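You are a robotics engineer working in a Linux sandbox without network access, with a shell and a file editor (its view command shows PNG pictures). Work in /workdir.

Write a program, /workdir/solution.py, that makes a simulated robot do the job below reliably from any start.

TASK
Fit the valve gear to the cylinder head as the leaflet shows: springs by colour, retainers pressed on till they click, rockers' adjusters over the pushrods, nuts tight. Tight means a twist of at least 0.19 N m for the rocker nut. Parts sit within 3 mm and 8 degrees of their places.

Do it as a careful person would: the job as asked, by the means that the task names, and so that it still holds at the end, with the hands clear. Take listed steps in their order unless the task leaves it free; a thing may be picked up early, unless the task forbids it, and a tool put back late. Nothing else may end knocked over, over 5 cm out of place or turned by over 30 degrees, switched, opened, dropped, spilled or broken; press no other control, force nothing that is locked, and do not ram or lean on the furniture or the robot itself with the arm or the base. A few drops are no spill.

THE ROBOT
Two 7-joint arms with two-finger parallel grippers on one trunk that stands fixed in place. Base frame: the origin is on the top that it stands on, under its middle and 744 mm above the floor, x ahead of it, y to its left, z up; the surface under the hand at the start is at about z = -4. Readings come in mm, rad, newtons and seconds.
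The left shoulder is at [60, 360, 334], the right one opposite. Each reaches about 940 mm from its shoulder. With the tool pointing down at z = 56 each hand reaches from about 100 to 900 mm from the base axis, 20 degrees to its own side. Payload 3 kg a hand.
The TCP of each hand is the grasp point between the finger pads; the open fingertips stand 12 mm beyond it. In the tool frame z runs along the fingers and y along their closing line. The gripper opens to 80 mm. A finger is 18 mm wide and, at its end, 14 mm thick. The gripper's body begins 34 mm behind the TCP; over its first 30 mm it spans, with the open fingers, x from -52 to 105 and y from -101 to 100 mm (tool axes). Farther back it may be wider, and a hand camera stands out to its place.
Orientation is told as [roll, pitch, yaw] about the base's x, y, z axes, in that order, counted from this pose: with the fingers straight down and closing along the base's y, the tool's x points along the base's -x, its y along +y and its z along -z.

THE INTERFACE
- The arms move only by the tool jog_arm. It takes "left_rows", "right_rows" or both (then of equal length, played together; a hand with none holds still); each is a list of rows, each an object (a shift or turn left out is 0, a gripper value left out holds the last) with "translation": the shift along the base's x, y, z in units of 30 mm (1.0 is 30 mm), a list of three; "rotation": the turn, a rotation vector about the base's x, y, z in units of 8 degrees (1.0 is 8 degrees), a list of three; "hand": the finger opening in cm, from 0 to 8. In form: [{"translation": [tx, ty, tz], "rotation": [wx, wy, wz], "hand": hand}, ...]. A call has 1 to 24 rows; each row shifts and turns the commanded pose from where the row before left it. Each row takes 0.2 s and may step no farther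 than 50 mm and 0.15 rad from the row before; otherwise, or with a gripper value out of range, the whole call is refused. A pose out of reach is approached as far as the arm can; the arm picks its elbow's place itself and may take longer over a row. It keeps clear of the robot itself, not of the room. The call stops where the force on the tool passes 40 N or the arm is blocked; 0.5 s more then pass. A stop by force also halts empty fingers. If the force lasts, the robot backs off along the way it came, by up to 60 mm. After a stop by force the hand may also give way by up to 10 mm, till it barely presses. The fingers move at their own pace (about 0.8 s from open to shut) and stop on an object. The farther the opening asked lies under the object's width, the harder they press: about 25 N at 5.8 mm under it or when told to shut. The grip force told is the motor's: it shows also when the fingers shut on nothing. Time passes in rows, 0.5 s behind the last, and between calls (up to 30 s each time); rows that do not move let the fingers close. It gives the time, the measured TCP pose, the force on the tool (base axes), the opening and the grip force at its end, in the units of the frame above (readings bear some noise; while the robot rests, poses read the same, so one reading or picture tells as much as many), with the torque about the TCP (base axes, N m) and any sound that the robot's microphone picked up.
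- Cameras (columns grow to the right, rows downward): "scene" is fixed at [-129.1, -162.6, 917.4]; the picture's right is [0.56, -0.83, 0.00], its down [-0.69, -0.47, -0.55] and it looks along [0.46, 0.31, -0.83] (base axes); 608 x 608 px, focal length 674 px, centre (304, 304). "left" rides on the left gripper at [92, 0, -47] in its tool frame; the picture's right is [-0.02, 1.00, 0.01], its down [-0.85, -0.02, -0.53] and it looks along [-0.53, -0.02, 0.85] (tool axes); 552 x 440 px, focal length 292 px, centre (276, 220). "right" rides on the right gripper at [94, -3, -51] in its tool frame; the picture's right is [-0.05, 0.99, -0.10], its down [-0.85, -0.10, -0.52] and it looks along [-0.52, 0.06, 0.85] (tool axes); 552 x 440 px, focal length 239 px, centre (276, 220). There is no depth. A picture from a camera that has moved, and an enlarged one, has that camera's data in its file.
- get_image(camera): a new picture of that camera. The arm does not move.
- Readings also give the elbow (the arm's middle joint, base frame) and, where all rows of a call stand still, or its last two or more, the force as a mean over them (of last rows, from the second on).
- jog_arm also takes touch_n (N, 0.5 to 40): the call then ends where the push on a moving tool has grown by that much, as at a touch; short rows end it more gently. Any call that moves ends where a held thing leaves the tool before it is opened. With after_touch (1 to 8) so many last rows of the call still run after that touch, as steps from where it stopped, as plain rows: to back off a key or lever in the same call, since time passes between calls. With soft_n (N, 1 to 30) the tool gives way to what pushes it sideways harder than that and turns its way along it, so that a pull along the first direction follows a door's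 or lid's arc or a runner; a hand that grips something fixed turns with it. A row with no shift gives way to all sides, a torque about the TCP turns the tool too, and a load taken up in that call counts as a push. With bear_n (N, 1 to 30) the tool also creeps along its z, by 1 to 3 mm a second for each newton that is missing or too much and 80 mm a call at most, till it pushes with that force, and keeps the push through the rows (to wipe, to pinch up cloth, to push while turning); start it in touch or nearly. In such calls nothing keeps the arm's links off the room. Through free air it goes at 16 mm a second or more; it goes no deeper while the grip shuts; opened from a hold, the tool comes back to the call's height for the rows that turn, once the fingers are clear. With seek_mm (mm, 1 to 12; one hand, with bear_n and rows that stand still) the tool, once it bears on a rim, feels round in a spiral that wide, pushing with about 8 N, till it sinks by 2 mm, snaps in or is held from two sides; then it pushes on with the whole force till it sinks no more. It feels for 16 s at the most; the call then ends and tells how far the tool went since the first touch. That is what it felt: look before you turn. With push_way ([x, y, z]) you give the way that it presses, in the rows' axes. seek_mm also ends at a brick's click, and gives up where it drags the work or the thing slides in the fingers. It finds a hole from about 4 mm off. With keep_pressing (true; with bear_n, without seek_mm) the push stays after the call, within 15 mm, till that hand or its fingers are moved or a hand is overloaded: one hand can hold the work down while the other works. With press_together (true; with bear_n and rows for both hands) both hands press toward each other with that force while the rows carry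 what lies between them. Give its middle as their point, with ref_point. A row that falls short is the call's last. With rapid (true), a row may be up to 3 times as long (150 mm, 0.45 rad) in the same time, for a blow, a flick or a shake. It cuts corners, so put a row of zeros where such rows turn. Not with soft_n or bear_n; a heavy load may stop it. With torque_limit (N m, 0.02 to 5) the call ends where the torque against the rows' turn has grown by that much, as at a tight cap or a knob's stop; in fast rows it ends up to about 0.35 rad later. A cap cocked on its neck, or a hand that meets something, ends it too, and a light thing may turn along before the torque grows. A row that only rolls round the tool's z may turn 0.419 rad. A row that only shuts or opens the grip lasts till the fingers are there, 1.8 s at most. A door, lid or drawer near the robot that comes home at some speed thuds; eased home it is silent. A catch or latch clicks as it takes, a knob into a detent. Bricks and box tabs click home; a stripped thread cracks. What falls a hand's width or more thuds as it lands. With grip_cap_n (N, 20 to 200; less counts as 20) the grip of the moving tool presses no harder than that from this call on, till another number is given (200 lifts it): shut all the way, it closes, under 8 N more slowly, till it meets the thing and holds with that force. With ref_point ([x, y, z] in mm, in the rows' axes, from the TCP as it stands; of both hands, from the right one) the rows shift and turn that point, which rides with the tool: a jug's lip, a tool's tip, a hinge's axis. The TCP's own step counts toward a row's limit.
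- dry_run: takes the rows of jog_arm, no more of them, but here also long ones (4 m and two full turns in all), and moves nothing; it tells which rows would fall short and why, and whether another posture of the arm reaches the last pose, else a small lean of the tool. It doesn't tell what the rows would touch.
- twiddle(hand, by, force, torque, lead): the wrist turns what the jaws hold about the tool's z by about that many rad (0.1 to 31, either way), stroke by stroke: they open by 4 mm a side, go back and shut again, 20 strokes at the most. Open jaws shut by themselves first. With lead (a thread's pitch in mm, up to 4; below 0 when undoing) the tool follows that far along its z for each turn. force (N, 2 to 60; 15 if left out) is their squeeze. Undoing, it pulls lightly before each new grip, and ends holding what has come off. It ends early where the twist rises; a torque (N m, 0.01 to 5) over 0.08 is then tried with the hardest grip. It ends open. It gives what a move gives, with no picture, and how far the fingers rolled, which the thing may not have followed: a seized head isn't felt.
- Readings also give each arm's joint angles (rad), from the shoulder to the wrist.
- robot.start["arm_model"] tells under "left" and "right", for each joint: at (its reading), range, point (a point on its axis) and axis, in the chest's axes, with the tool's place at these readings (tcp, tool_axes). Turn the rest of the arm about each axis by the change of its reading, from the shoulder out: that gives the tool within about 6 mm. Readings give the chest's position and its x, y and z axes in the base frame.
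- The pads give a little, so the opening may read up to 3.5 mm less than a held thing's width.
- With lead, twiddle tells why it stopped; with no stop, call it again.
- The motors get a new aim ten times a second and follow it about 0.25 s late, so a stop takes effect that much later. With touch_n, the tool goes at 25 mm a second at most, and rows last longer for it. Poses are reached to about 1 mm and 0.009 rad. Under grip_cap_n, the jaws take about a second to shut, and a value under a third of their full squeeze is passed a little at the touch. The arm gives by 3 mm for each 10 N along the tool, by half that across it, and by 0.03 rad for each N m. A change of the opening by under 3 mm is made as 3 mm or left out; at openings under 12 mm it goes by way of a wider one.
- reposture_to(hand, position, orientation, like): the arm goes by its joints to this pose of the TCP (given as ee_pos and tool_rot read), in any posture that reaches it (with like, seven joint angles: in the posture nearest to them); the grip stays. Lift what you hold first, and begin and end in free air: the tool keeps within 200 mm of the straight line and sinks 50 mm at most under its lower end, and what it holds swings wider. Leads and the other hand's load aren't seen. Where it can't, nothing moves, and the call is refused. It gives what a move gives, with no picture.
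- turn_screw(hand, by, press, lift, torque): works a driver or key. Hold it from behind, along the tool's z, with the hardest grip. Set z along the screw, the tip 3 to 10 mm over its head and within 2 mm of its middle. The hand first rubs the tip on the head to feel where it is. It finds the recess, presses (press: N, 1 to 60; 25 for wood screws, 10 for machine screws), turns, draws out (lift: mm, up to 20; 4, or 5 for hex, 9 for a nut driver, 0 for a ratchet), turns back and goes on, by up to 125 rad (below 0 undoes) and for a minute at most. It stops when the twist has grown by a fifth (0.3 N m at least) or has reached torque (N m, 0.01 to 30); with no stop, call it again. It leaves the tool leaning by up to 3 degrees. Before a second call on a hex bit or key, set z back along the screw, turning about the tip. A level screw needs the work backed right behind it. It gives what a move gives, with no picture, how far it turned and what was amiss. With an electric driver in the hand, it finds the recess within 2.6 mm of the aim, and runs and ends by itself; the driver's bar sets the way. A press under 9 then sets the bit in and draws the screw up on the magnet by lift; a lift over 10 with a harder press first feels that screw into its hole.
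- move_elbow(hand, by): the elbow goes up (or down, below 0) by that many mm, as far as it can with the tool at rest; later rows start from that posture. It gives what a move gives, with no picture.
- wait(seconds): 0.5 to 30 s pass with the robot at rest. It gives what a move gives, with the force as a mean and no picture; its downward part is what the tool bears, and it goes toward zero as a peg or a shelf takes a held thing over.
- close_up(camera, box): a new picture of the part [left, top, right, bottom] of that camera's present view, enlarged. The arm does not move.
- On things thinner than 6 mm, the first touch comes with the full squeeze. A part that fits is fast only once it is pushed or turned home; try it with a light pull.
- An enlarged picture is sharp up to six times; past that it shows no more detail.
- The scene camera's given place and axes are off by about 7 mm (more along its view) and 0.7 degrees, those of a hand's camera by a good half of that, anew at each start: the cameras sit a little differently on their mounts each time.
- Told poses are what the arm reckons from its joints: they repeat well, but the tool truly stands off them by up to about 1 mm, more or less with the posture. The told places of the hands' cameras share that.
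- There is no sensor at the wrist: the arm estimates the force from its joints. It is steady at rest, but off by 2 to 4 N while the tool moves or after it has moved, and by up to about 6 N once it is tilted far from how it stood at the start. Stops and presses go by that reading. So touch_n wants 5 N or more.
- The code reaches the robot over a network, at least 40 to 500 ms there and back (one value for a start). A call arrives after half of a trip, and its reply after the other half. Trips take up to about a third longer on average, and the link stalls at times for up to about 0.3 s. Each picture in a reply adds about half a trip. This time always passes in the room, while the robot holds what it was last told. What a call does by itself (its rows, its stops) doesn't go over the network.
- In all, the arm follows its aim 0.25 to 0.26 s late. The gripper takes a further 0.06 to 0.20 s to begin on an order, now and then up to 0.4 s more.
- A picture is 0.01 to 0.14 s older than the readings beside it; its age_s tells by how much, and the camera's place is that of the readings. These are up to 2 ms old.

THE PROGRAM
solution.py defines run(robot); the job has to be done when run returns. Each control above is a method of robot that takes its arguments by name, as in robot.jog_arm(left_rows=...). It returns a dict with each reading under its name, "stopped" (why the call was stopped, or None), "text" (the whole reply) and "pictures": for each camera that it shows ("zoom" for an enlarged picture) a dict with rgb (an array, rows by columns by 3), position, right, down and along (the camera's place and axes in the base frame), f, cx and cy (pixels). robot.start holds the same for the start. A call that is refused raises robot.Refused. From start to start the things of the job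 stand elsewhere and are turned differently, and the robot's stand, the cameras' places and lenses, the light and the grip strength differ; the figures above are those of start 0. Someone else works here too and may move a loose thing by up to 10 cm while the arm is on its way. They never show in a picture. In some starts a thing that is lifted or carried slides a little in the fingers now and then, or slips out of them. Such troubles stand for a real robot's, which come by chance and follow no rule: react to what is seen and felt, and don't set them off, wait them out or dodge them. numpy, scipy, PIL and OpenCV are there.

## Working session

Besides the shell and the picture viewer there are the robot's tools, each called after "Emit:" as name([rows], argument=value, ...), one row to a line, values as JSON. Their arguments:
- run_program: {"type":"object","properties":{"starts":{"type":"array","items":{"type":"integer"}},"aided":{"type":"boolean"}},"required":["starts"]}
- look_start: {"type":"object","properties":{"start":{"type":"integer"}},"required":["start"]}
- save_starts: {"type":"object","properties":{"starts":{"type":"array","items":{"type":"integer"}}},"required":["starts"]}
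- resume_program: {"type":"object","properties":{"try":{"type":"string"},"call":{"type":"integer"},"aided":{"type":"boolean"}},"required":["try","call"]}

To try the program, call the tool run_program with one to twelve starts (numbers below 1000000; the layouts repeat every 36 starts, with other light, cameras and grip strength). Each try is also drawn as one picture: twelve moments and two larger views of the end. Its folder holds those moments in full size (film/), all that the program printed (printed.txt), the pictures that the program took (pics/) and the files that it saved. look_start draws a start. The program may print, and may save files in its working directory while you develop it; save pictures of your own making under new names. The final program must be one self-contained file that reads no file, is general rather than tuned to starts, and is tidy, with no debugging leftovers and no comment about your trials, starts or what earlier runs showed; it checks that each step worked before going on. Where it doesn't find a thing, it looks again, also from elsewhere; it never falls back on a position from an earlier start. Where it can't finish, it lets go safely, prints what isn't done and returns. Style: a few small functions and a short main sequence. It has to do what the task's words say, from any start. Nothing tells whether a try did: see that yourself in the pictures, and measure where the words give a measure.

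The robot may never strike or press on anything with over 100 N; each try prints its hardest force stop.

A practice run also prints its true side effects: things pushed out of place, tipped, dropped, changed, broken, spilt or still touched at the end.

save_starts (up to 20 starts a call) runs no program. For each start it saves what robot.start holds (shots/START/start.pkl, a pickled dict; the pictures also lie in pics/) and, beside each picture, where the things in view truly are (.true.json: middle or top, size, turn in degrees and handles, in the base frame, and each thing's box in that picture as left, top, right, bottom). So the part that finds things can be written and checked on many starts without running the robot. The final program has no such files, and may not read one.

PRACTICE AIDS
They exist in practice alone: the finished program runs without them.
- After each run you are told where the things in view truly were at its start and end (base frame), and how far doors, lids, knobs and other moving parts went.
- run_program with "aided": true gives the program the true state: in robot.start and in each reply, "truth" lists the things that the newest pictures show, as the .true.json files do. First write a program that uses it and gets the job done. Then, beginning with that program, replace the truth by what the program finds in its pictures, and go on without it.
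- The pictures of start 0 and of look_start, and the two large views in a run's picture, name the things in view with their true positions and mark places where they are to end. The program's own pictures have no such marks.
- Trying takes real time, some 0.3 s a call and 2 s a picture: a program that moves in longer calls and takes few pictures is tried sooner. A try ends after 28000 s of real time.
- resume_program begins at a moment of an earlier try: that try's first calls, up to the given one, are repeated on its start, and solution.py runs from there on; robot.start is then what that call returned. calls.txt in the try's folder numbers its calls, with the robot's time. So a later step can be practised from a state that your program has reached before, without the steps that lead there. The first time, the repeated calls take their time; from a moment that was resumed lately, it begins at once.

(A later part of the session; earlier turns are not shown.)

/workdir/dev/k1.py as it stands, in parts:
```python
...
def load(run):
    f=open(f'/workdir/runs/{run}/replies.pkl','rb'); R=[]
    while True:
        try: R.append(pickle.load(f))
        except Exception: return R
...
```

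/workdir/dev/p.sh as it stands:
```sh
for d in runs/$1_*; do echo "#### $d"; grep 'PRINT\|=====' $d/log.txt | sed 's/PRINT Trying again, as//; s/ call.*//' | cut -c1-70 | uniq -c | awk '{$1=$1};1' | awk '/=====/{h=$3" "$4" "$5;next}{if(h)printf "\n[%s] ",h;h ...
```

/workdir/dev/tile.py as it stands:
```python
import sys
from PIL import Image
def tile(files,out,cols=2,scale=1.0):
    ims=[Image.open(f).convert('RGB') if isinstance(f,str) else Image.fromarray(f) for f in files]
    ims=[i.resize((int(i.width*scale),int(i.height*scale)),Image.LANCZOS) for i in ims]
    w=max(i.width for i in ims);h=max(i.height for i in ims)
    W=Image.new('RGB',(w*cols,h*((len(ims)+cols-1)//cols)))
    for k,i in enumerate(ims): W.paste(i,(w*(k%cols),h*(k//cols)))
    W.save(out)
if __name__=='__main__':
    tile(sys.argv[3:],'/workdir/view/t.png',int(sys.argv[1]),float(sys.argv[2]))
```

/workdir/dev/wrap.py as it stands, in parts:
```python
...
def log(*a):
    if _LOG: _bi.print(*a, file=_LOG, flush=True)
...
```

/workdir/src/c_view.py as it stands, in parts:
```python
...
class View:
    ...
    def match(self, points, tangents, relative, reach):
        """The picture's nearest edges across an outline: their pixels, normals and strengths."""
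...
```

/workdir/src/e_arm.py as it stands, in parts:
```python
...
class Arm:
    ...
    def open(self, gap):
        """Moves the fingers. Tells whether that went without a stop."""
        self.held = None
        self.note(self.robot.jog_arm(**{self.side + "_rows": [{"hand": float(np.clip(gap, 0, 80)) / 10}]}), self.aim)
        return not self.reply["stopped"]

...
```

```bash
cd /workdir; cp -r src dev/src_bak7; sh dev/p.sh 046 | cut -c1-200 | head -120; cat dev/s.sh; cat dev/g1.py | head -30; cat dev/k1.py
```

```text
#### runs/046_start40
[pushrod 1 ] 1 PRINT CHAOS pushrod [427. 226. 141.] 1 the part slipped out of the fingers. 
[pushrod 4 ] 1 the part was not where it had been seen. 
[nut 1 ] 1 PRINT CHAOS nut [ 228. -190. 107.] 1 the part slipped out of the fingers. 1 PRINT CHAOS nut [214. -73. 167.] 1 the part slipped out of the fingers. 
[nut 3 ] 1 the part was not on its seat. 
[nut 4 ] 2 the part was not where it had been seen. 3 no free way was found. 2 the part was not where it had been seen. 3 no free way was found. 1 PRINT FAIL 
#### runs/046_start42
[blue spring 2] 1 the part was not where it had been seen. 
[red spring 4] 1 the part slipped out of the fingers. 
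[retainer 1 ] 1 PRINT CHAOS retainer [223. 38. 216.] 1 the part slipped out of the fingers. 
[pushrod 1 ] 1 PRINT CHAOS pushrod [321. 103. 163.] 1 the part slipped out of the fingers. 
[pushrod 3 ] 1 PRINT CHAOS pushrod [322. 211. 186.] 1 the part slipped out of the fingers. 
[pushrod 4 ] 1 the part was not where it had been seen. 
#### runs/046_start45
[blue spring 3] 1 PRINT CHAOS blue spring [300. 234. 118.] 1 the part slipped out of the fingers. 1 PRINT CHAOS blue spring [313. 228. 130.] 1 the part slipped out of the fingers. 1 the part lies othe
[retainer 1 ] 1 PRINT CHAOS retainer [206. 161. 177.] 1 the part slipped out of the fingers. 
[pushrod 1 ] 1 PRINT CHAOS pushrod [375. 143. 213.] 1 the part slipped out of the fingers. 
[rocker 3 ] 1 the fingers met something. 
[rocker 4 ] 1 the part was not where it had been seen. 1 stopped in row 3 (left hand): the held thing left the tool; the comma 
#### runs/046_start46
[retainer 3 ] 1 the place was out of reach. 1 stopped in row 5 (left hand): the held thing left the tool; the comma 1 the part was not where it had been seen. 
[pushrod 1 ] 1 the part slipped out of the fingers. 1 PRINT CHAOS pushrod [384. 237. 170.] 1 the part slipped out of the fingers. 
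[pushrod 2 ] 1 PRINT CHAOS pushrod [360. 390. 191.] 1 the part slipped out of the fingers. 
[pushrod 3 ] 1 the part was not where it had been seen. 
[pushrod 4 ] 6 no free way was found. 1 PRINT FAIL 
[rocker 2 ] 1 PRINT CHAOS rocker [ 292. -161. 146.] 1 the part slipped out of the fingers. 1 PRINT CHAOS rocker [ 326. -305. 125.] 1 the part slipped out of the fingers. 1 the left arm fell short. 1 s
[rocker 3 ] 1 the grip missed. 1 the part was not where it had been seen. 1 the left arm fell short. 
#### runs/046_start51
[red spring 1] 1 PRINT CHAOS red spring [321. 119. 214.] 1 the part slipped out of the fingers. 
[pushrod 1 ] 1 PRINT CHAOS pushrod [396. 119. 194.] 1 the part slipped out of the fingers. 1 PRINT CHAOS pushrod [380. 119. 214.] 1 the part slipped out of the fingers. 
[pushrod 4 ] 2 the part was not where it had been seen. 1 stopped in row 4 (left hand): the held thing left the tool; the comma 6 no free way was found. 1 PRINT FAIL 
[rocker 3 ] 1 the part slipped out of the fingers. 1 stopped in row 5 (right hand): the held thing left the tool; the comm 
[rocker 4 ] 1 the part was not where it had been seen. 1 PRINT CHAOS rocker [ 380. -352. 215.] 1 the part slipped out of the fingers. 1 the part was not where it had been seen. 1 PRINT CHAOS rocker [3
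[nut 1 ] 1 the place was out of reach. 
#### runs/046_start54
[pushrod 1 ] 1 PRINT CHAOS pushrod [417. 279. 186.] 1 the part slipped out of the fingers. 
[pushrod 3 ] 1 the part was not where it had been seen. 
[pushrod 4 ] 1 the part was not where it had been seen. 
[rocker 4 ] 2 the fingers met something. 
[nut 3 ] 1 PRINT CHAOS nut [ 285. -103. 144.] 1 the part slipped out of the fingers. 
#### runs/046_start55
[pushrod 1 ] 1 PRINT CHAOS pushrod [414. 235. 182.] 1 the part slipped out of the fingers. 
[pushrod 3 ] 1 PRINT CHAOS pushrod [380. 352. 198.] 1 the part slipped out of the fingers. 
[rocker 1 ] 1 PRINT CHAOS rocker [ 379. -211. 182.] 1 the part slipped out of the fingers. 
[rocker 4 ] 1 PRINT CHAOS rocker [ 303. -351. 143.] 1 the part slipped out of the fingers. 1 the part was not where it had been seen. 1 the part lies otherwise than planned. 
#### runs/046_start56
[retainer 2 ] 1 the part was not where it had been seen. 
[pushrod 1 ] 1 PRINT CHAOS pushrod [411. 102. 172.] 1 the part slipped out of the fingers. 
[rocker 1 ] 1 PRINT CHAOS rocker [ 343. -292. 111.] 1 the part slipped out of the fingers. 1 PRINT CHAOS rocker [ 468. -356. 175.] 1 the part slipped out of the fingers. 
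[rocker 4 ] 1 the fingers met something. 
[nut 4 ] 1 PRINT CHAOS nut [ 342. -401. 167.] 1 the part slipped out of the fingers. 1 stopped in row 5 (right hand): the held thing left the tool; the comm 
awk "/===== $2/,/===== $3/" runs/$1/log.txt | grep -av '^  #.*\(get_image\|rep \|dry\)\|^head\|^twist\|^NUT\|^ranked\|^   [a-z]' | sed -E 's/stopped in row ([0-9]*)[^:]*: (.{25}).*/STOP \1 \2/; s/t=[0-9.]* //; s/Tz[-0-9.]* //; s/stops so far[^N]*N//' | cut -c1-${4:-170}
from t5 import *
import p4, multiprocessing as mp
p4.log=lambda *a:0
def rest(b,arm,seat):
    pl=plan_drop(b,resting_hands(b,arm,seat),arm.gap); g=chosen(pl)[1]; k=seat.kind
    q=Part(k,g@arm.held.pose); up=frame(q.place)@squared(q,UP); up=shifted(z=b.board-apply(up,b.shapes[k].corners)[:,2].min())@up
    b.loose.append(Part(k,up,.7)); seat.rests.append(q.place); return f'REST {q.place.round()} {q.lean:.2f} c {pl[0]:.1f}'
def take(b,seat,parts):
    pl=plan_pick(b,seat,parts); arm,goal,gap,grip=chosen(pl); p=grip.part; b.swaps+=arm is not b.active; b.active=arm; q=ranked_postures(b,arm,goal,b.obstacles(p))[0][1]
    b.loose.remove(p); arm.held=grip.held; arm.reply=dict(arm.reply,**{arm.side+'_finger_gap':grip.width-1})
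    return arm,pl[0]-min(seat.costs.values(),default=0),f'{seat} {arm.side[0]} {p.place.round()} lean {p.lean:.2f} tilt {np.arccos(min(1,goal[2,2])):.2f} q3 {q[2]:.1f} gap {gap:.0f} gc {grip.cost:.1f} held {grip.held.place.round(1)} {grip.held.lean:.2f} c {pl[0]:.1f}'
def sim(b,out):
    rests=b.swaps=0
    for step in STEPS:
      seats=[Seat(b.colours[st] if step=='spring' else step,st) for st in range(4)]
      for seat,part in list(hemmed_in(b,seats)):
        arm,c,s=take(b,seat,[part]); out.append(f'EARLY before {step}: {s} {rest(b,arm,seat)}')
      for seat in seats:
        rate_seat(b,seat); ok=False
        for it in range(6):
            t0=time.time()
            try:
                arm,c,s=take(b,seat,b.loose)
                if fitting_cost(arm,seat,arm.held)<handover_cost(seat):
                    pl=plan_drop(b,fitting_hands(b,arm,seat,arm.held),arm.gap)
                    if c>25 or pl[0]>14 or V: out.append(f'{s} FIT {pl[0]:.1f} t{time.time()-t0:.1f}')
                    if pl[0]<np.inf: ok=True; break
                r=rest(b,arm,seat); rests+=1
                if V or it>1 or c>38 or time.time()-t0>12: out.append(f'{s} {r} t{time.time()-t0:.1f}')
            except Trouble as e: break
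import pickle,sys,numpy as np
def load(run):
    f=open(f'/workdir/runs/{run}/replies.pkl','rb'); R=[]
    while True:
        try: R.append(pickle.load(f))
        except Exception: return R
if __name__=='__main__':
  for run in sys.argv[2:]:
    print('##',run); seen=[]
    for n,name,k,o in load(run):
        for t in o.get('truth') or []:
            if sys.argv[1] in t['name']:
                key=(tuple(t['centre']),t['tilt'])
                if not any(np.linalg.norm(np.subtract(key[0],s[0]))<6 and abs(key[1]-s[1])<20 for s in seen) and t['centre'][2]<110:
                    seen.append(key); print(n,t['centre'],t['yaw'],t['tilt'],{a:b for a,b in t.items() if a not in('centre','yaw','tilt','name','box','size')} if len(seen)==1 else '')
```

```bash
cd /workdir; sh dev/s.sh 046_start40 'nut 3' 'nut 4' 150 | head -70; python3 dev/k1.py nut 046_start40
```

```text
===== nut 3 call 968 t 1935.4
  #969 jog l  [291.8, 97.5, 182.9] [0.0, -0.002, -0.016] F[-1.9, -1.5, 2.9] g37.4/0.0 
  #970 jog l  [292.5, 97.2, 200.6] [-0.002, -0.002, -0.016] F[-2.7, -0.1, 1.7] g37.4/0.0 
PICK nut 3 left [214.76 -71.05  10.08] lean 0.0 hand z [0. 0. 1.] gap 37 held [  0.     0.   -11.51] 0.0
  #971 jog l  [292.5, 97.2, 200.4] [0.0, -0.002, -0.016] F[-2.6, -0.1, 1.7] g37.4/0.0 
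  #972 jog l  [227.6, -28.8, 201.4] [0.005, -0.002, 0.286] F[-1.4, 0.6, 1.8] g37.4/0.1 
  #976 jog l  [214.4, -71.6, 201.0] [-0.002, -0.002, 0.29] F[-1.8, 0.1, -0.1] g37.4/0.0 
     TRUE ([213.0, -73.0, 17.0], 106.0, 0)
recheck nut [214.76 -71.05  10.08] [215.7  -72.44  10.78] 0.0 0.82
  #978 jog l {'touch_n': 12} [215.0, -71.0, 54.2] [-0.002, -0.002, 0.29] F[-1.4, -1.2, 1.5] g37.4/0.0 
     TRUE ([213.0, -73.0, 17.0], 106.0, 0)
near [215.52 -72.44  11.18] 0.0 0.49 0.68 q [ 1.14  0.33  0.07  2.52 -0.09  0.29  1.58]
grounded [215.52 -72.44  11.18]
  #980 jog l  [215.4, -71.9, 46.8] [-0.002, -0.002, 0.281] F[-1.3, -0.6, 1.8] g37.4/0.0 
  #981 jog l {'touch_n': 7} [215.8, -72.3, 27.6] [-0.002, -0.002, 0.281] F[0.2, -0.2, 2.3] g37.4/0.0 
  #982 jog l {'touch_n': 6} [215.8, -72.7, 22.8] [-0.002, -0.002, 0.281] F[-0.1, -1.2, 2.4] g37.4/0.0 
  #983 jog l  [215.8, -72.7, 23.0] [-0.002, 0.007, 0.281] F[0.1, -0.6, 3.2] g23.8/31.2 
gap 23.8 24.6 24.6 [ 0.28 -0.26  0.31]
  #984 jog l  [216.1, -72.0, 54.9] [-0.002, 0.007, 0.281] F[-2.3, 0.5, 1.5] g23.8/31.1 
  #985 jog l  [227.9, -29.1, 201.4] [0.005, 0.0, 0.279] F[-1.7, 0.3, -0.3] g23.8/30.9 
     TRUE ([226.0, -30.0, 196.0], 106.0, 1)
held [ -1.05  -0.01 -17.57] [-0.02 -0.    1.  ] [0.23 0.33]
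INSERT nut 3 left [291.82  45.6  136.87]
  #987 jog l  [291.6, 45.9, 201.6] [0.005, 0.0, -0.806] F[-1.2, -0.7, 2.0] g23.8/31.1 
  #989 jog l  [291.9, 45.0, 201.2] [0.0, 0.019, -0.813] F[-1.5, 0.0, 1.1] g23.8/31.2 
     TRUE ([290.0, 47.0, 196.0], 44.0, 1)
held [ -1.19   0.01 -17.46] [-0.03  0.    1.  ] [0.28 0.28]
  #991 jog l {'touch_n': 12} [292.1, 44.8, 157.2] [0.0, 0.019, -0.813] F[-1.4, 0.3, 1.4] g23.8/30.9 
     TRUE ([290.0, 47.0, 151.0], 44.0, 1)
held [ -1.54   0.04 -17.29] [-0.02 -0.    1.  ] [0.38 0.38]
  #993 jog l  [292.2, 45.1, 152.3] [0.002, 0.019, -0.813] F[-2.5, 0.0, 2.6] g23.8/31.2 
  #994 jog l {'touch_n': 6} [291.6, 44.5, 135.1] [0.002, 0.019, -0.813] F[-1.9, -1.0, 0.7] g23.8/31.0 
short [-0.43 -0.64 -1.47]
     TRUE ([290.0, 46.0, 130.0], 44.0, 1)
held [ -1.12   0.05 -20.3 ] [0.02 0.   1.  ] [0.26 0.26]
miss [-0.12 -0.9  -4.49] q [ 1.11 -0.05 -0.18  2.74 -0.02  0.47  0.14]
  #996 twi l {'by': 3.2, 'lead': 1.1713868220203378, 'torque': 0.1} [290.7, 45.8, 135.6] [0.0, -0.026, 2.269] F[0.2, -1.1, 1.1] g38.0/0.0  fingers rol
  #997 jog l  [291.0, 46.3, 135.8] [0.0, 0.026, -0.803] F[-2.4, -0.9, 0.9] g38.0/0.0 
  #998 jog l {'touch_n': 12} [290.4, 47.2, 133.3] [0.007, 0.001, -0.81] F[-2.9, -1.2, 1.9] g38.0/0.0 
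  #999 twi l {'by': 3.2, 'lead': 1.1713868220203378, 'torque': 0.1} [288.8, 47.5, 132.7] [-0.007, -0.002, 2.267] F[-1.3, -0.4, 1.3] g14.2/0.1  fingers
  #1000 jog l  [289.3, 48.0, 132.5] [0.012, 0.0, -0.803] F[-1.5, -1.5, 2.5] g14.2/0.0 
  #1001 jog l {'touch_n': 12} [290.8, 46.0, 132.4] [0.004, 0.004, -0.81] F[-1.8, 0.0, 2.5] g14.2/0.1 
  #1002 twi l {'by': 3.2, 'lead': 1.1713868220203378, 'torque': 0.1} [290.9, 46.5, 132.6] [0.0, 0.0, 2.272] F[-2.0, 0.3, 2.1] g14.2/0.0  fingers rolle
  #1003 jog l  [291.4, 46.8, 132.6] [0.0, 0.0, -0.803] F[-1.1, 0.6, 2.3] g14.2/0.0 
  #1004 jog l {'touch_n': 12} [291.4, 46.8, 132.6] [0.0, 0.002, -0.812] F[-1.1, 0.6, 2.2] g14.2/0.0 
  #1005 twi l {'by': 3.2, 'lead': 1.1713868220203378, 'torque': 0.1} [291.0, 46.4, 133.0] [0.0, -0.002, 2.273] F[-1.2, -0.5, 0.4] g14.2/0.1  fingers r
  #1006 jog l  [290.9, 46.4, 132.8] [0.0, 0.0, -0.808] F[-2.5, 1.3, 1.5] g14.2/0.1 
  #1007 jog l {'touch_n': 12} [290.9, 46.4, 132.8] [-0.002, 0.0, -0.815] F[-2.2, 1.3, 1.6] g14.2/0.2 
  #1008 twi l {'by': 3.2, 'lead': 1.1713868220203378, 'torque': 0.1} [290.7, 46.8, 132.7] [-0.002, 0.0, 2.269] F[-0.7, -0.7, 2.5] g14.2/0.0  fingers r
  #1009 jog l  [290.3, 47.1, 132.6] [0.005, 0.0, -0.803] F[-2.3, 0.9, 1.7] g14.2/0.1 
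  #1010 jog l {'touch_n': 12} [290.3, 45.9, 132.6] [0.005, 0.0, -0.81] F[-3.0, 0.6, 1.4] g14.2/0.0 
  #1011 twi l {'by': 3.2, 'lead': 1.1713868220203378, 'torque': 0.1} [291.2, 46.2, 132.7] [-0.002, 0.002, 2.798] F[-1.5, -0.6, 1.4] g13.9/0.0  fingers
  #1012 jog l  [291.0, 46.4, 154.6] [-0.002, 0.002, 2.798] F[-1.9, -0.5, 1.3] g13.9/0.1 
  #1013 jog l  [291.0, 46.7, 159.7] [-0.002, 0.002, 2.798] F[-2.5, -0.4, 0.8] g13.9/0.1 
  #1014 jog l  [291.2, 46.2, 159.8] [-0.002, 0.0, -0.808] F[-1.5, -0.2, 0.1] g13.9/0.0 
     TRUE ([300.0, 74.0, 66.0], -1.0, 90)
confirm nut 3 [-1.12 -0.15  5.63] [-0.01  0.    1.  ] 0.28
  #1016 jog l  [291.2, 46.5, 161.2] [-0.002, 0.0, -0.813] F[-2.2, -0.9, -0.4] g13.9/0.0 
  #1017 jog l  [291.2, 46.5, 161.2] [-0.002, 0.0, -0.813] F[-2.2, -0.9, -0.5] g17.1/0.0 
  #1018 jog l  [291.2, 46.5, 161.2] [-0.002, 0.0, -0.813] F[-2.2, -1.0, -0.5] g17.1/0.0 
  #1019 jog l {'touch_n': 6} [291.2, 46.4, 134.9] [-0.002, 0.0, -0.813] F[-1.7, -0.7, 2.1] g17.1/0.1 
top [ 0.21 -0.17 -5.37]
PRINT Trying again, as the part was not on its seat.
  #1020 jog l  [290.6, 46.0, 184.9] [-0.003, 0.0, -0.813] F[-1.1, -0.2, -0.2] g17.1/0.1 
  #1021 jog l  [291.3, 46.6, 201.1] [-0.002, 0.0, -0.813] F[-0.5, -0.2, 1.0] g17.1/0.1 
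     TRUE ([300.0, 74.0, 66.0], -1.0, 90)
found nut [ 226.37 -522.19   11.88] 0.41
PICK nut 3 left [ 228.32 -314.94   16.12] lean 0.0 hand z [0.11 0.1  0.99] gap 36 held [ -0.82   0.   -11.45] 0.15
  #1023 jog l  [291.4, 46.4, 201.0] [0.005, -0.004, -0.814] F[-1.0, 0.0, 0.8] g36.0/0.0 
  #1024 jog l  [282.0, 5.9, 201.3] [0.002, 0.005, -2.387] F[-0.9, -0.6, 1.5] g36.0/0.0 
## 046_start40
0 [214.0, -73.0, 17.0] 103.0 0 {'foot_top_z': [9.0, 26.0]}
801 [214.0, -73.0, 49.0] 104.0 0 
996 [298.0, 74.0, 66.0] 179.0 90 
```

```bash
cd /workdir; cat > dev/k7.py <<'E'
import re,glob,sys,numpy as np,collections
S=collections.defaultdict(list)
for f in sum([glob.glob(f'runs/{r}_*/log.txt') for r in sys.argv[1:]],[]):
    kind=None; z=None; T=None
    for l in open(f,errors='ignore'):
        if l.startswith('PICK'): kind=l.split()[2] if 'spring' in l else l.split()[1]
        m=re.match(r'  #\d+ (jog|rep|twi) . t=\S+ (\{.*\})? ?\[([^\]]*)\] \[([^\]]*)\]',l)
        if m: P=np.array(m[3].split(','),float); R=np.array(m[4].split(','),float); T=None
        m=re.match(r'\s+TRUE \(\[([^\]]*)\]',l)
        if m: T=np.array(m[1].split(','),float)
        if l.startswith('held'):
            v=np.array(re.findall(r'-?\d+\.?\d*(?:e[-+]\d+)?',l),float)
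            e=(v[2]-(T[2]-P[2])) if T is not None and abs(R[:2]).max()<.2 and np.linalg.norm(T-P)<45 else np.nan
            S[kind].append((v[-1],e,f.split('/')[1]))
for k,v in S.items():
    a=np.array([x[:2] for x in v]); print(k,len(a),'support pct',np.percentile(a[:,0],[0,1,5,25,50,90]).round(2),'err',np.nanpercentile(a[:,1],[0,1,5,50,95,99,100]).round(1))
    print('   ',collections.Counter((x[2],round(x[1])) for x in v if abs(x[1])>2.6))
    print('   low',collections.Counter(x[2] for x in v if x[0]<0.4))
E
python3 dev/k7.py 040 041 042 043 044 045 046; cat src/c_view.py
```

```text
spring 434 support pct [0.26 0.38 0.56 0.67 0.72 0.81] err [-8.3 -2.4 -1.4 -0.3  1.   1.6 12.8]
    Counter({('041_start43', 3): 2, ('046_start45', 13): 1, ('046_start54', -3): 1, ('046_start54', -4): 1, ('046_start54', -8): 1})
   low Counter({'046_start45': 4, '042_start47': 1, '044_start39': 1})
retainer 448 support pct [0.42 0.47 0.55 0.66 0.71 0.8 ] err [-2.3 -1.5 -0.7  0.4  1.4  2.1  2.6]
    Counter()
   low Counter()
pushrod 365 support pct [0.28 0.4  0.48 0.6  0.69 0.79] err [-14.1  -2.8  -1.4  -0.1   1.    1.5   1.7]
    Counter({('044_start53', -10): 1, ('046_start46', -4): 1, ('046_start46', -3): 1, ('046_start51', -14): 1})
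   low Counter({'044_start39': 2, '044_start53': 1, '046_start51': 1})
rocker 424 support pct [0.16 0.38 0.48 0.53 0.57 0.63] err [-6.6 -5.  -3.9 -2.8 -0.7  2.6  3.6]
    Counter({('046_start56', -3): 15, ('046_start42', -3): 15, ('041_start36', -4): 14, ('044_start65', -3): 14, ('046_start46', -3): 13, ('046_start40', -3): 13, ('044_start63', -3): 12, ('042_start71', -3): 11, ('044_start52', -3): 11, ('046_start51', -3): 11, ('041_start41', -3): 10, ('044_start53', -3): 10, ('046_start54', -3): 9, ('042_start64', -3): 8, ('046_start45', -3): 8, ('042_start47', -3): 7, ('044_start49', -3): 7, ('041_start38', -3): 6, ('046_start54', -4): 6, ('046_start55', -3): 6, ('041_start36', -5): 4, ('042_start64', -4): 3, ('044_start52', -4): 3, ('046_start46', 3): 3, ('046_start51', -4): 3, ('046_start40', -4): 3, ('041_start38', -4): 2, ('041_start43', -3): 2, ('041_start41', -4): 2, ('042_start47', -4): 2, ('042_start71', -4): 2, ('046_start46', -4): 2, ('041_start41', -5): 1, ('042_start47', -6): 1, ('044_start65', -4): 1, ('046_start46', 4): 1, ('046_start45', -4): 1, ('046_start56', -4): 1, ('046_start54', -7): 1, ('046_start42', -4): 1})
   low Counter({'042_start47': 2, '046_start46': 2, '046_start45': 1})
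nut 368 support pct [0.23 0.29 0.57 0.64 0.69 0.79] err [-15.2 -12.6  -2.1  -0.4   0.7   0.9   0.9]
    Counter({('046_start40', -12): 2, ('046_start40', -11): 1, ('046_start40', -15): 1})
   low Counter({'046_start40': 4, '041_start38': 2, '046_start46': 2})
# ---------------------------------------------------------------- pictures

def hand_pose(reading, side):
    """The TCP's pose with z up the gripper, y along the closing line and the camera at -x."""
    pose = frame(reading[side + "_ee_pos"])
    pose[:3, :3] = Rotation.from_euler("xyz", reading[side + "_tool_rot"]).as_matrix()
    return pose


def finger_solids(gap):
    g = gap / 2
    return [solid * (1, s, 1) for s in (-1, 1) for solid in (
        box(-10.5, 10.5, g - 1, g + 15.5, -13.5, 8),
        np.vstack([box(-11, 11, g + 7, g + 16, 6, 7), box(-12, 12, g + 9, g + 26, 24, 35)]))]


def likeness(rgb, kind):
    """From 0 to 1: how well colours suit a kind of thing."""
    r, g, b = np.moveaxis(np.log((rgb + 10) / 150), -1, 0)
    mean, spread = np.float32(TINTS[kind])
    misfit = (((np.stack([r - g, g - b, (r + g + b) / 3], -1) - mean) / spread) ** 2).sum(-1)
    return 1 / (1 + (misfit / 4) ** 2)


class View:
    """A hand camera's picture, with the shapes that stand in its way."""

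    def __init__(self, picture, hand, gap):
        self.rgb = cv2.GaussianBlur(picture["rgb"].astype(np.float32), (0, 0), 0.7)
        self.focal, self.centre = picture["f"], np.array([picture["cx"], picture["cy"]]) - 0.5
        self.pose = frame(picture["position"])
        self.pose[:3, :3] = Rotation.from_matrix(np.c_[picture["right"], picture["down"], picture["along"]]).as_matrix()
        self.hand, self.screens = hand, [(Shape(finger_solids(gap), 30), hand)]
        self.unhanded = self.clear()
        background = cv2.medianBlur(np.uint8(self.rgb), 2 * int(40 * self.focal / max(self.pose[2, 3], 120)) + 1)
        self.stands_out = 1 - likeness(140 * (self.rgb + 10) / (np.float32(background) + 10), "unchanged")

    def but(self, **changes):
        view = copy.copy(self)
        vars(view).update(changes)
        return view

    def project(self, points):
        return self.centre + self.focal * points[..., :2] / np.maximum(points[..., 2:], 1)

    def pixels(self, points):
        return self.project(apply(inv(self.pose), points))

    def on_level(self, pixels, z):
        rays = np.c_[(np.reshape(pixels, (-1, 2)) - self.centre) / self.focal, np.ones(len(pixels))] @ self.pose[:3, :3].T
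        return self.pose[:3, 3] + rays * (z - self.pose[2, 3]) / np.minimum(rays[:, 2:], -0.05)

    def colours(self, pixels):
        grid = np.atleast_2d(pixels[..., 0]).astype(np.float32), np.atleast_2d(pixels[..., 1]).astype(np.float32)
        return cv2.remap(self.rgb, *grid, cv2.INTER_LINEAR, borderMode=cv2.BORDER_REPLICATE).reshape(*pixels.shape[:-1], 3)

    def semblance(self, kind, where=...):
        """How well pixels suit a kind of part. Metal may glare, and wood may have the colour of brass."""
        tints = [kind, "glare"] if kind in ("nut", "rocker") else [kind]
        like = np.max([likeness(self.rgb[where], tint) for tint in tints], 0)
        return like * self.stands_out[where] if kind == "nut" else like

    def shows(self, points):
        pixels = self.pixels(points)
        seen = (pixels > 2).all(1) & (pixels < np.array(self.rgb.shape[1::-1]) - 3).all(1)
        for shape, pose in self.screens:
            seen[seen] = ~shape.hides(apply(inv(pose), self.pose[:3, 3]), apply(inv(pose), points[seen]))
        return seen

    def clear(self):
        """A mask of the pixels that none of the screens covers."""
        mask = np.ones(self.rgb.shape[:2], np.uint8)
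        for shape, pose in self.screens:
            for solid in shape.solids:
                cv2.fillConvexPoly(mask, cv2.convexHull(np.int32(self.pixels(apply(pose, solid)).round())), 0)
        return mask

    def outline(self, shape, pose):
        """The shape's edge points in sight and their directions, in its own frame."""
        index = shape.edges(apply(inv(pose), self.pose[:3, 3]))
        index = index[self.shows(apply(pose, shape.points[index]))]
        return shape.points[index], shape.tangents[index]

    def match(self, points, tangents, relative, reach):
        """The picture's nearest edges across an outline: their pixels, normals and strengths."""
        pixels = self.project(apply(relative, points))
        along = self.project(apply(relative, points + 0.1 * tangents)) - pixels
        along /= norm(along, axis=1, keepdims=True) + 1e-9
        normal = along[:, ::-1] * (1, -1)
        step = max(0.5, reach / 12)
        offsets = np.arange(-reach - 2 * step, reach + 2.01 * step, step)
        lines = pixels[:, None] + offsets[:, None] * normal[:, None]
        profile = sum(self.colours(lines + k * along[:, None]) for k in (-1.5, 0, 1.5)) / 3
        slope = norm(profile[:, 2:] - profile[:, :-2], axis=2) / (2 * step) / (profile.mean((1, 2)) + 25)[:, None]
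        a, m, b = slope[:, :-2], slope[:, 1:-1], slope[:, 2:]
        merit = ((m >= a) & (m > b)) * m / (m + 0.1) * np.exp(-(offsets[2:-2] / reach) ** 2)
        k = np.arange(len(pixels)), merit.argmax(1)
        shift = offsets[2 + k[1]] + step * np.clip(0.5 * (b[k] - a[k]) / (2 * m[k] - a[k] - b[k] + 1e-9), -1, 1)
        return pixels + shift[:, None] * normal, normal, (merit[k] > 0) * m[k] ** 2 / (m[k] ** 2 + 0.06 ** 2)


def adjust(sightings, spread, reaches):
    """Robust least squares for the x that lays each (shape, view, place), at place(x), on the view's edges."""
    spread = np.array(spread, float)
    x, support = np.zeros(len(spread)), 0.0
    for n, reach in enumerate(reaches):
        if n % 3 == 0:
            outlines = [(view, place, *view.outline(shape, place(x * spread))) for shape, view, place in sightings]
        rows, strengths = [], []
        for view, place, points, tangents in outlines:
            if len(points) > 8:
                poses = inv(view.pose) @ [place((x + dx) * spread) for dx in np.r_[[0 * x], 1e-3 * np.eye(len(x))]]
                target, normal, strength = view.match(points, tangents, poses[0], reach)
                rows.append([((view.project(apply(pose, points)) - target) * normal).sum(1) for pose in poses])
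                strengths.append(strength)
        if not rows:
            return x * spread, 0.0
        rows, strength = np.hstack(rows), np.concatenate(strengths)
        error, slopes, step = rows[0], (rows[1:] - rows[0]).T / 1e-3, 0 * x
        for _ in range(5):
            weight = strength / (1 + ((error + slopes @ step) / max(0.5, reach / 4)) ** 2) / reach ** 2
            step = -np.linalg.solve(slopes.T @ (slopes * weight[:, None]) + np.eye(len(x)), slopes.T @ (weight * error) + x)
        x += step
        support = np.mean(strength * np.exp(-(error + slopes @ step) ** 2))
    return x * spread, support


def fit(shape, pose, views, spread, reaches):
    """The pose, moved and turned about its own axes, that suits the views best, and its share of true edges."""
    def place(x):
        return pose @ frame(x[:3], x[3:])

    best, support = adjust([(shape, view, place) for view in views], spread, reaches)
    return place(best), support
```

```bash
cd /workdir; cat dev/t5.py | head -40; cat dev/p4.py | head; python3 - <<'E'
import pickle,numpy as np
d=pickle.load(open('runs/046_start40/state_nut3.pkl','rb')); m=d['mat']; p=np.array([215.5,-72.4])
f=np.linalg.norm(m[:,:2]-p,axis=1); print(f.min(), m[abs(m[:,1]+72)<3][:,0].min())
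for r in (8,10,12,20): print(r,np.linalg.norm(m[f<r+f.min()].mean(0)[:2]-p))
E
sh dev/s.sh 046_start51 'pushrod 4' 'rocker 1' 150 | grep -v '^  #' | head -120; python3 dev/k1.py pushrod 046_start51
```

```text
from p4 import *
from scipy.stats import theilslopes
RUNS=[f.split('/')[-2] for f in sorted(glob.glob('/workdir/runs/0[23]*/cal.pkl')) if f.split('/')[-2][:3] in('025','027','028','029','030')]
def all_truth(f):
    T=[];k=0
    for n,name,kw,o in records(f):
        k+=name=='get_image'
        if k>24: break
        for t in o.get('truth') or []:
            if not any(t['name']==u['name'] and norm(np.subtract(t['centre'],u['centre']))<8 for u in T): T.append(t)
    return T
def compare(L,T):
    used=[];out=[]
    for t in T:
        if t['name'] in NAMES:
            m=[p for p in L if p.kind==NAMES[t['name']] and norm((p.place-t['centre'])[:2])<6]; used+=m
            tilt=t['tilt'] if NAMES[t['name']] in('rocker','nut') else min(t['tilt'],180-t['tilt'])
            if not m or abs(np.degrees(m[0].lean)-tilt)>14: out.append(f"BAD {NAMES[t['name']]} {t['centre']} {t['tilt']} {[(round(np.degrees(p.lean)),round(float(p.merit),2)) for p in m]}")
    for p in L:
        if p not in used and (sum(NAMES.get(t['name'])==p.kind for t in T)>=(2 if 'spring' in p.kind else 4) or p.lean>.1 or p.merit<.5): out.append(f'EXTRA {p.kind} {p.place.round()} {p.lean:.2f} {p.merit:.2f}')
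    return out
if __name__=='__main__':
  for f in RUNS:
    d=pickle.load(open(f'runs/{f}/cal.pkl','rb')); L=[Part(*p) for p in d['loose']]; P=d['leaflet']
    ys=np.unique(P[:,1]); xs=[P[P[:,1]==y,0].min() for y in ys]; m,c=theilslopes(xs,ys,method='joint')[:2]
    print(f[:3],f[9:],len(L),''.join(c[0] for c in d['colours']),f'yaw {-np.degrees(np.arctan(m)):.0f} foot {c*np.cos(np.arctan(m)):.0f} y {ys[0]:.0f}..{ys[-1]:.0f}',*compare(L,all_truth(f)))
from data import *
import os
load_src(globals(),'g')
log=print
cal=pickle.load(open('/workdir/dev/cal.pkl','rb'))
NAMES={'red valve spring':'red spring','blue valve spring':'blue spring','spring retainer':'retainer','rocker nut':'nut','pushrod':'pushrod','rocker arm':'rocker'}
class Dummy: pass
def bench_for(folder,limit=24):
    k=int(folder.split('start')[1])%36; R=records(folder); r=Dummy(); r.start=R[0][3]; b=Bench(r)
    if os.path.exists(f'/workdir/runs/{folder}/cal.pkl'):
2.575674551720216 203.22156660177347
8 0.30052875240860544
10 0.4625316687269965
12 0.28340998929499384
20 1.9503437504998875
===== pushrod 4 call 505 t 1098.4
drag? 195.4 inf
PICK pushrod 4 left [345.96 115.16  15.64] lean 1.53 hand z [0.07 0.01 1.  ] gap 25 held [-24.79  -0.    -8.43] 1.54
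     TRUE ([334.0, 114.0, 15.0], -83.0, 90)
recheck pushrod [345.96 115.16  15.64] [346.33 114.81  14.95] 1.53 0.35
settled [345.03 115.35   6.51] 1.56 0.47
     TRUE ([334.0, 114.0, 15.0], -83.0, 90)
near [344.42 115.87   6.93] 1.57 0.33 0.41 q [0.5  0.26 0.14 2.69 0.04 0.24 0.73]
grounded [338.71 114.89  15.03]
gap 11.5 12.7 12.7 [0.4  0.36 0.35]
     TRUE ([333.0, 115.0, 204.0], -81.0, 94)
held [-25.57  -0.03 -10.75] [1.   0.   0.02] [0.5 0.5]
SET DOWN pushrod 4 [ 441.97 -107.98   36.54] 0.85
     TRUE ([444.0, -104.0, 187.0], 175.0, 134)
held [-25.91  -0.12  -9.73] [1.   0.   0.01] [0.41 0.41]
spot 0.0 0.0
     TRUE ([436.0, -117.0, 16.0], 149.0, 90)
     TRUE ([436.0, -117.0, 16.0], 149.0, 90)
rests [ 442.81 -107.81   21.13] 1.55 0.35
found pushrod [ 464.31 -289.61   51.55] 0.41
PICK pushrod 4 left [ 464.31 -289.61   51.55] lean 0.0 hand z [0. 0. 1.] gap 25 held [  0.     0.   -30.91] 0.0
     TRUE ([436.0, -117.0, 16.0], 149.0, 90)
recheck pushrod [ 464.31 -289.61   51.55] [ 464.31 -289.55   51.5 ] 0.0 0.01
PRINT Trying again, as the part was not where it had been seen.
     TRUE ([337.0, 21.0, 69.0], 46.0, 0)
found pushrod [ 506.25 -237.24   37.31] 0.56
PICK pushrod 4 left [ 506.25 -237.24   37.31] lean 0.0 hand z [0. 0. 1.] gap 25 held [ -0.     0.   -30.91] 0.0
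     TRUE ([436.0, -117.0, 16.0], 149.0, 90)
recheck pushrod [ 506.25 -237.24   37.31] [ 507.46 -236.08   36.68] 0.0 0.05
found pushrod [ 436.99 -116.82   16.42] 0.52
PRINT Trying again, as the part was not where it had been seen.
PICK pushrod 4 left [ 436.99 -116.82   16.42] lean 1.53 hand z [0.23 0.18 0.96] gap 47 held [-23.12  -0.   -15.47] 1.22
     TRUE ([436.0, -117.0, 16.0], 149.0, 90)
recheck pushrod [ 436.99 -116.82   16.42] [ 436.81 -117.18   15.07] 1.53 0.5
settled [ 439.76 -118.94   17.68] 1.56 0.58
     TRUE ([436.0, -117.0, 16.0], 149.0, 90)
near [ 438.52 -118.69   16.56] 1.57 0.39 0.37 q [0.57 0.64 0.25 1.94 0.26 0.63 1.24]
grounded [ 438.52 -118.69   16.56]
gap 11.2 12.7 34.9 [-0.03  0.76  0.5 ]
PRINT Trying again, as STOP 4 the held thing left the t
found pushrod [470.77 -95.1   14.44] 0.55
PICK pushrod 4 left [470.77 -95.1   14.44] lean 1.52 hand z [-0.06 -0.03  1.  ] gap 47 held [-24.8    0.    -7.83] 1.56
     TRUE ([468.0, -93.0, 15.0], 131.0, 90)
recheck pushrod [470.77 -95.1   14.44] [469.74 -95.22  14.43] 1.52 0.43
settled [470.03 -94.94  15.25] 1.5 0.45
     TRUE ([468.0, -93.0, 15.0], 131.0, 90)
near [469.26 -94.55  16.28] 1.52 0.36 0.65 q [ 1.01  0.6  -0.12  2.02 -0.16  0.49 -1.66]
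grounded [469.26 -94.55  16.28]
gap 11.5 12.7 34.9 [-0.24 -0.12  0.12]
     TRUE ([390.0, 68.0, 205.0], 113.0, 94)
held [-20.55   0.02 -22.62] [0.83 0.   0.57] [0.23 0.28]
SET DOWN pushrod 4 [238.01 155.98  44.47] 0.27
     TRUE ([271.0, 136.0, 192.0], 126.0, 134)
held [-26.09   0.21  -7.62] [ 1.   -0.01  0.04] [0.22 0.5 ]
spot 0.9311847967260024 0.4
     TRUE ([234.0, 154.0, 16.0], 119.0, 90)
     TRUE ([234.0, 154.0, 16.0], 119.0, 90)
rests [228.84 157.22  37.69] 0.0 0.12
     TRUE ([234.0, 154.0, 16.0], 119.0, 90)
found nut [ 324.77 -276.79   18.29] 0.79
found nut [ 348.1  -350.68   18.27] 0.76
found nut [ 279.18 -276.79   18.36] 0.79
found nut [ 301.83 -414.78   18.27] 0.8
found rocker [ 448.16 -429.86   18.59] 0.79
found rocker [ 289.88 -353.59   18.43] 0.84
found rocker [ 447.35 -231.22   18.79] 0.81
found rocker [ 553.18 -358.31    8.28] 0.76
stock ['red spring', 'blue spring', 'blue spring', 'red spring'] 
found nut [ 324.76 -276.84   18.02] 0.73
found nut [ 347.84 -350.43   18.8 ] 0.77
found nut [ 278.87 -276.73   18.02] 0.73
found nut [ 301.56 -414.47   18.47] 0.74
found rocker [ 290.34 -354.27   19.02] 0.88
found rocker [ 448.08 -429.64   19.24] 0.83
found rocker [ 447.3  -230.81   18.57] 0.82
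found rocker [ 552.57 -357.85    8.98] 0.79
stock ['red spring', 'blue spring', 'blue spring', 'red spring'] 
drag? inf inf
PRINT Trying again, as no free way was found.
found pushrod [216.22 146.99   8.49] 0.63
found nut [ 348.16 -350.84   18.4 ] 0.78
found nut [ 301.78 -414.71   18.53] 0.75
found nut [ 279.02 -276.62   18.4 ] 0.76
found nut [ 324.83 -276.68   18.4 ] 0.78
found rocker [ 290.45 -354.14   17.84] 0.87
found rocker [ 448.35 -429.84   18.77] 0.82
found rocker [ 447.14 -230.97   18.88] 0.84
found rocker [ 552.83 -358.17    8.71] 0.77
stock ['red spring', 'blue spring', 'blue spring', 'red spring'] 
found nut [ 324.89 -276.66   18.18] 0.79
found nut [ 348.22 -350.55   18.11] 0.77
found nut [ 301.83 -414.58   18.64] 0.8
found nut [ 279.07 -276.69   18.07] 0.8
found rocker [ 448.12 -429.9    19.05] 0.78
found rocker [ 289.99 -353.47   18.2 ] 0.83
found rocker [ 447.46 -230.73   18.73] 0.83
found rocker [ 553.02 -358.17    8.46] 0.75
stock ['red spring', 'blue spring', 'blue spring', 'red spring'] 
drag? inf inf
PRINT Trying again, as no free way was found.
found pushrod [235.94 154.14  16.99] 0.59
found nut [ 347.81 -350.46   17.95] 0.76
found nut [ 324.76 -276.78   18.12] 0.73
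found nut [ 301.49 -414.63   17.93] 0.74
found nut [ 278.92 -276.63   18.01] 0.73
found rocker [ 290.25 -354.23   18.44] 0.88
found rocker [ 448.46 -429.76   18.24] 0.85
found rocker [ 447.27 -230.8    18.41] 0.81
found rocker [ 552.9  -357.98    8.43] 0.78
stock ['red spring', 'blue spring', 'blue spring', 'red spring'] 
found nut [ 348.15 -350.69   18.26] 0.77
found nut [ 278.97 -276.73   18.26] 0.74
found nut [ 301.59 -414.66   18.26] 0.75
found nut [ 324.73 -276.86   18.26] 0.77
found rocker [ 290.32 -353.97   18.24] 0.86
found rocker [ 448.36 -429.86   18.54] 0.82
found rocker [ 447.12 -231.04   18.76] 0.83
found rocker [ 552.98 -358.11    8.31] 0.78
stock ['red spring', 'blue spring', 'blue spring', 'red spring'] 
drag? inf inf
## 046_start51
0 [397.0, 120.0, 50.0] -119.0 0 {'foot_top_z': [15.0, 85.0]}
0 [391.0, 172.0, 50.0] 143.0 0 
0 [384.0, 224.0, 50.0] 94.0 0 
0 [377.0, 276.0, 50.0] -81.0 0 
385 [397.0, 120.0, 83.0] -119.0 0 
415 [334.0, 114.0, 16.0] -83.0 90 
429 [390.0, 173.0, 83.0] 143.0 1 
436 [338.0, 20.0, 102.0] 47.0 0 
439 [338.0, 21.0, 69.0] 46.0 2 
459 [383.0, 225.0, 82.0] 94.0 0 
466 [347.0, -33.0, 102.0] -10.0 0 
469 [346.0, -33.0, 69.0] -10.0 1 
489 [377.0, 277.0, 82.0] -81.0 0 
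496 [356.0, -87.0, 101.0] 167.0 1 
499 [355.0, -87.0, 69.0] 167.0 1 
519 [333.0, 115.0, 47.0] -83.0 90 
526 [444.0, -104.0, 49.0] 175.0 134 
527 [444.0, -104.0, 37.0] 174.0 133 
528 [436.0, -117.0, 16.0] 149.0 90 
560 [436.0, -119.0, 47.0] 134.0 90 
561 [468.0, -93.0, 15.0] 131.0 90 
577 [470.0, -93.0, 47.0] 113.0 90 
584 [248.0, 162.0, 66.0] 126.0 134 
585 [249.0, 162.0, 48.0] 126.0 135 
586 [234.0, 154.0, 16.0] 119.0 90 
```

```bash
cd /workdir; cat dev/data.py dev/p4.py; ls runs/046_start51 | head -40; ls runs/046_start51/pics | wc -l; grep -an 'get_image\|^stock\|^found pushrod' runs/046_start51/log.txt | awk -F: '$1>1100' | tr '\n' ' ' | sed 's/get_image//g; s/[0-9]*: *//g' | cut -c1-2500
```

```text
import sys,glob,pickle,time
sys.path.insert(0,'/workdir/dev')
from tile import tile
import numpy as np
np.set_printoptions(precision=2,suppress=True,linewidth=200)
def load_src(g,upto='z'):
    for f in sorted(glob.glob('/workdir/src/*.py')):
        if f.split('/')[-1][0]<=upto: exec(compile(open(f).read(),f,'exec'),g)
def folder(k): return [d for n in ('009','010','011','012') for d in glob.glob(f'/workdir/runs/{n}_start{k}')][0]
def raw(k,n): return pickle.load(open(f'{folder(k)}/{n}.pkl','rb'))
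def truth(k):
    out=[]
    for f in sorted(glob.glob(folder(k)+'/*.pkl')):
        for t in pickle.load(open(f,'rb'))['truth']:
            if not any(t['name']==u['name'] and np.linalg.norm(np.subtract(t['centre'],u['centre']))<8 for u in out): out.append(t)
    return out

def draw(v,items,k=2,screens=True,crop=None,text=()):
    import cv2
    im=cv2.resize(np.clip(v.rgb,0,255).astype(np.uint8),None,fx=k,fy=k,interpolation=cv2.INTER_CUBIC)
    keep=v.screens
    if not screens: v.screens=[]
    allp=[]
    for i,(sh,T) in enumerate(items):
        P=v.outline(sh,T)[0]; px=v.pixels(P@T[:3,:3].T+T[:3,3]); allp+=list(px)
        for p in px: cv2.circle(im,tuple(((p+.5)*k-.5).round().astype(int)),0 if k<2 else 1,(255,0,255),-1)
        if text and len(px): cv2.putText(im,text[i],tuple((px.min(0)*k).astype(int)),0,.45,(255,255,255),1)
    v.screens=keep
    if crop and allp:
        a=np.maximum(np.min(allp,0)-crop,0)*k; b=(np.max(allp,0)+crop)*k
        im=im[int(a[1]):int(b[1]),int(a[0]):int(b[0])]
    return np.ascontiguousarray(im)
def records(folder):
    import cv2
    out=[]; f=open(f'/workdir/runs/{folder}/replies.pkl','rb')
    while True:
        try: out.append(pickle.load(f))
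        except Exception: break
    files=sorted(glob.glob(f'/workdir/runs/{folder}/pics/*.png'),key=lambda n:int(n.split('/')[-1].split('_')[0]))
    files=[n for n in files if int(n.split('/')[-1].split('_')[0])>0]
    for r,n in zip([r for r in out if r[1] in('get_image','close_up')],files): r[3]['file']=n
    return out
def with_rgb(o):
    import cv2
    o=dict(o)
    if 'file' in o: o['pictures']={c:dict(p,rgb=cv2.imread(o['file'])[...,::-1].copy()) for c,p in o['pictures'].items()}
    return o
from data import *
import os
load_src(globals(),'g')
log=print
cal=pickle.load(open('/workdir/dev/cal.pkl','rb'))
NAMES={'red valve spring':'red spring','blue valve spring':'blue spring','spring retainer':'retainer','rocker nut':'nut','pushrod':'pushrod','rocker arm':'rocker'}
class Dummy: pass
def bench_for(folder,limit=24):
    k=int(folder.split('start')[1])%36; R=records(folder); r=Dummy(); r.start=R[0][3]; b=Bench(r)
    if os.path.exists(f'/workdir/runs/{folder}/cal.pkl'):
        c=pickle.load(open(f'/workdir/runs/{folder}/cal.pkl','rb')); b.head=c['head']; s=c['scale']
        for a in b.arms: a.mount,a.gain=c[a.side]
    else:
        Hf,s,_,_=cal[k]['left']; b.head=frame(Hf[:3,3],yaw_of(Hf)*UP)
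        for a in b.arms: a.mount=cal[k][a.side][2]; a.gain=np.float32(140/cal[k][a.side][3])
    b.scale=s; b.shapes=part_shapes(s); b.record([])
    A={a.side:a for a in b.arms}; V=[]; T=[]
    for n,name,kw,o in R:
        if 'left_ee_pos' in o: last=o
        if name=='get_image' and len(V)<limit:
            h=kw['camera']; V.append(b.corrected(A[h],View(with_rgb(o)['pictures'][h],hand_pose(last,h),last[h+'_finger_gap']))); V[-1].n=n; V[-1].truth=o.get('truth')
        for t in o.get('truth') or []:
            if len(V)<=24 and not any(t['name']==u['name'] and norm(np.subtract(t['centre'],u['centre']))<8 for u in T): T.append(t)
    return b,V,T or truth(k)
if __name__=='__main__':
    for f in sys.argv[1:]:
        print('==',f); b,V,T=bench_for(f); t0=time.time(); log=lambda *a: a[0]=='found' and print('  ',*a); b.take_stock(V[:16]); print('t',round(time.time()-t0),b.colours); used=[]
        pickle.dump({k:getattr(b,k) for k in ('leaflet','cloths','rack','mat','colours')}|dict(loose=[(p.kind,p.pose,p.merit) for p in b.loose]),open(f'/workdir/runs/{f}/stock.pkl','wb'))
        for t in T:
            if t['name'] in NAMES:
                m=[p for p in b.loose if p.kind==NAMES[t['name']] and norm((p.place-t['centre'])[:2])<6]; used+=m
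                if not m or abs(np.degrees(m[0].lean)-t['tilt'])>10: print('BAD',t['name'],t['centre'],t['tilt'],[(p.place,round(np.degrees(p.lean)),round(p.merit,2)) for p in m])
        for p in b.loose:
            if p not in used and (p.kind not in ("nut","retainer") or p.lean>.1 or p.merit<.5): print('EXTRA',p.kind,p.place,round(p.lean,2),round(p.merit,2))
cal.pkl
calls.txt
end.png
film
film.png
log.txt
pics
printed.txt
replies.pkl
solution.py
state_nut1.pkl
state_nut2.pkl
state_nut3.pkl
state_nut4.pkl
state_pushrod1.pkl
state_pushrod2.pkl
state_pushrod3.pkl
state_pushrod4.pkl
state_retainer1.pkl
state_retainer2.pkl
state_retainer3.pkl
state_retainer4.pkl
state_rocker1.pkl
state_rocker2.pkl
state_rocker3.pkl
state_rocker4.pkl
state_spring1.pkl
state_spring2.pkl
state_spring3.pkl
state_spring4.pkl
1012
#641  r #643  r #645  r #647  r #649  r #655  l #657  l #659  l #661  l #663  l #665  l #667  l #669  l stock ['red spring', 'blue spring', 'blue spring', 'red spring']  #672  l found pushrod [216.22 146.99   8.49] 0.63 #678  l #680  l #682  l #684  l #686  l #688  l #690  l #692  l #698  r #700  r #702  r #704  r #706  r #708  r #710  r #712  r stock ['red spring', 'blue spring', 'blue spring', 'red spring']  #718  r #720  r #722  r #724  r #726  r #728  r #730  r #732  r #738  l #740  l #742  l #744  l #746  l #748  l #750  l #752  l stock ['red spring', 'blue spring', 'blue spring', 'red spring']  #755  l found pushrod [235.94 154.14  16.99] 0.59 #761  l #763  l #765  l #767  l #769  l #771  l #773  l #775  l #781  r #783  r #785  r #787  r #789  r #791  r #793  r #795  r stock ['red spring', 'blue spring', 'blue spring', 'red spring']  #801  r #803  r #805  r #807  r #809  r #811  r #813  r #815  r #824  l #826  l #828  l #830  l #832  l #834  l #836  l #838  l stock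 ['red spring', 'blue spring', 'blue spring', 'red spring']  #841  l found pushrod [210.52 143.6    5.33] 0.52 #847  l #849  l #851  l #853  l #855  l #857  l #859  l #861  l #867  r #869  r #871  r #873  r #875  r #877  r #879  r #881  r stock ['red spring', 'blue spring', 'blue spring', 'red spring']  #886  r #888  r #890  r #892  r #894  r #896  r #898  r #900  r #906  l #908  l #910  l #912  l #914  l #916  l #918  l #920  l stock ['red spring', 'blue spring', 'blue spring', 'red spring']  #923  l found pushrod [216.8  148.73   5.26] 0.57 #929  l #931  l #933  l #935  l #937  l #939  l #941  l #943  l #947  r #949  r #951  r #953  r #955  r #957  r #959  r #961  r stock ['red spring', 'blue spring', 'blue spring', 'red spring']  #964  r #966  r #968  r #970  r #972  r #974  r #976  r #978  r #984  l #986  l #988  l #990  l #992  l #994  l #996  l #998  l stock ['red spring', 'blue spring', 'blue spring', 'red spring']  #1001  l found pushrod [235.77 153.89  16.65] 0.58 #1007  l #1009  l #1011  l #1013  l #1015  l #1017  l #1019  l #1021  l #1027  r #1029  r #1031  r #1033  r #1035  r #1037  r #1039  r #1041  r stock ['red spring', 'blue spring', 'blue spring', 'red spring']  #1047  r #1049  r #1051  r #1053  r #1055  r #1057  r #1059  r #1061  r #1069  l #1071  l #1073  l #1075  l #1077  l #1079  l #1081  l #1083  l stock ['red spring', 'blue spring', 'blue spring', 'red spring']  #1086  l found pushrod [235.47 154.06  15.49] 0.51 #1092  l #1094  l #1096  l #1098  l #1100  l #1102  l #1
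```

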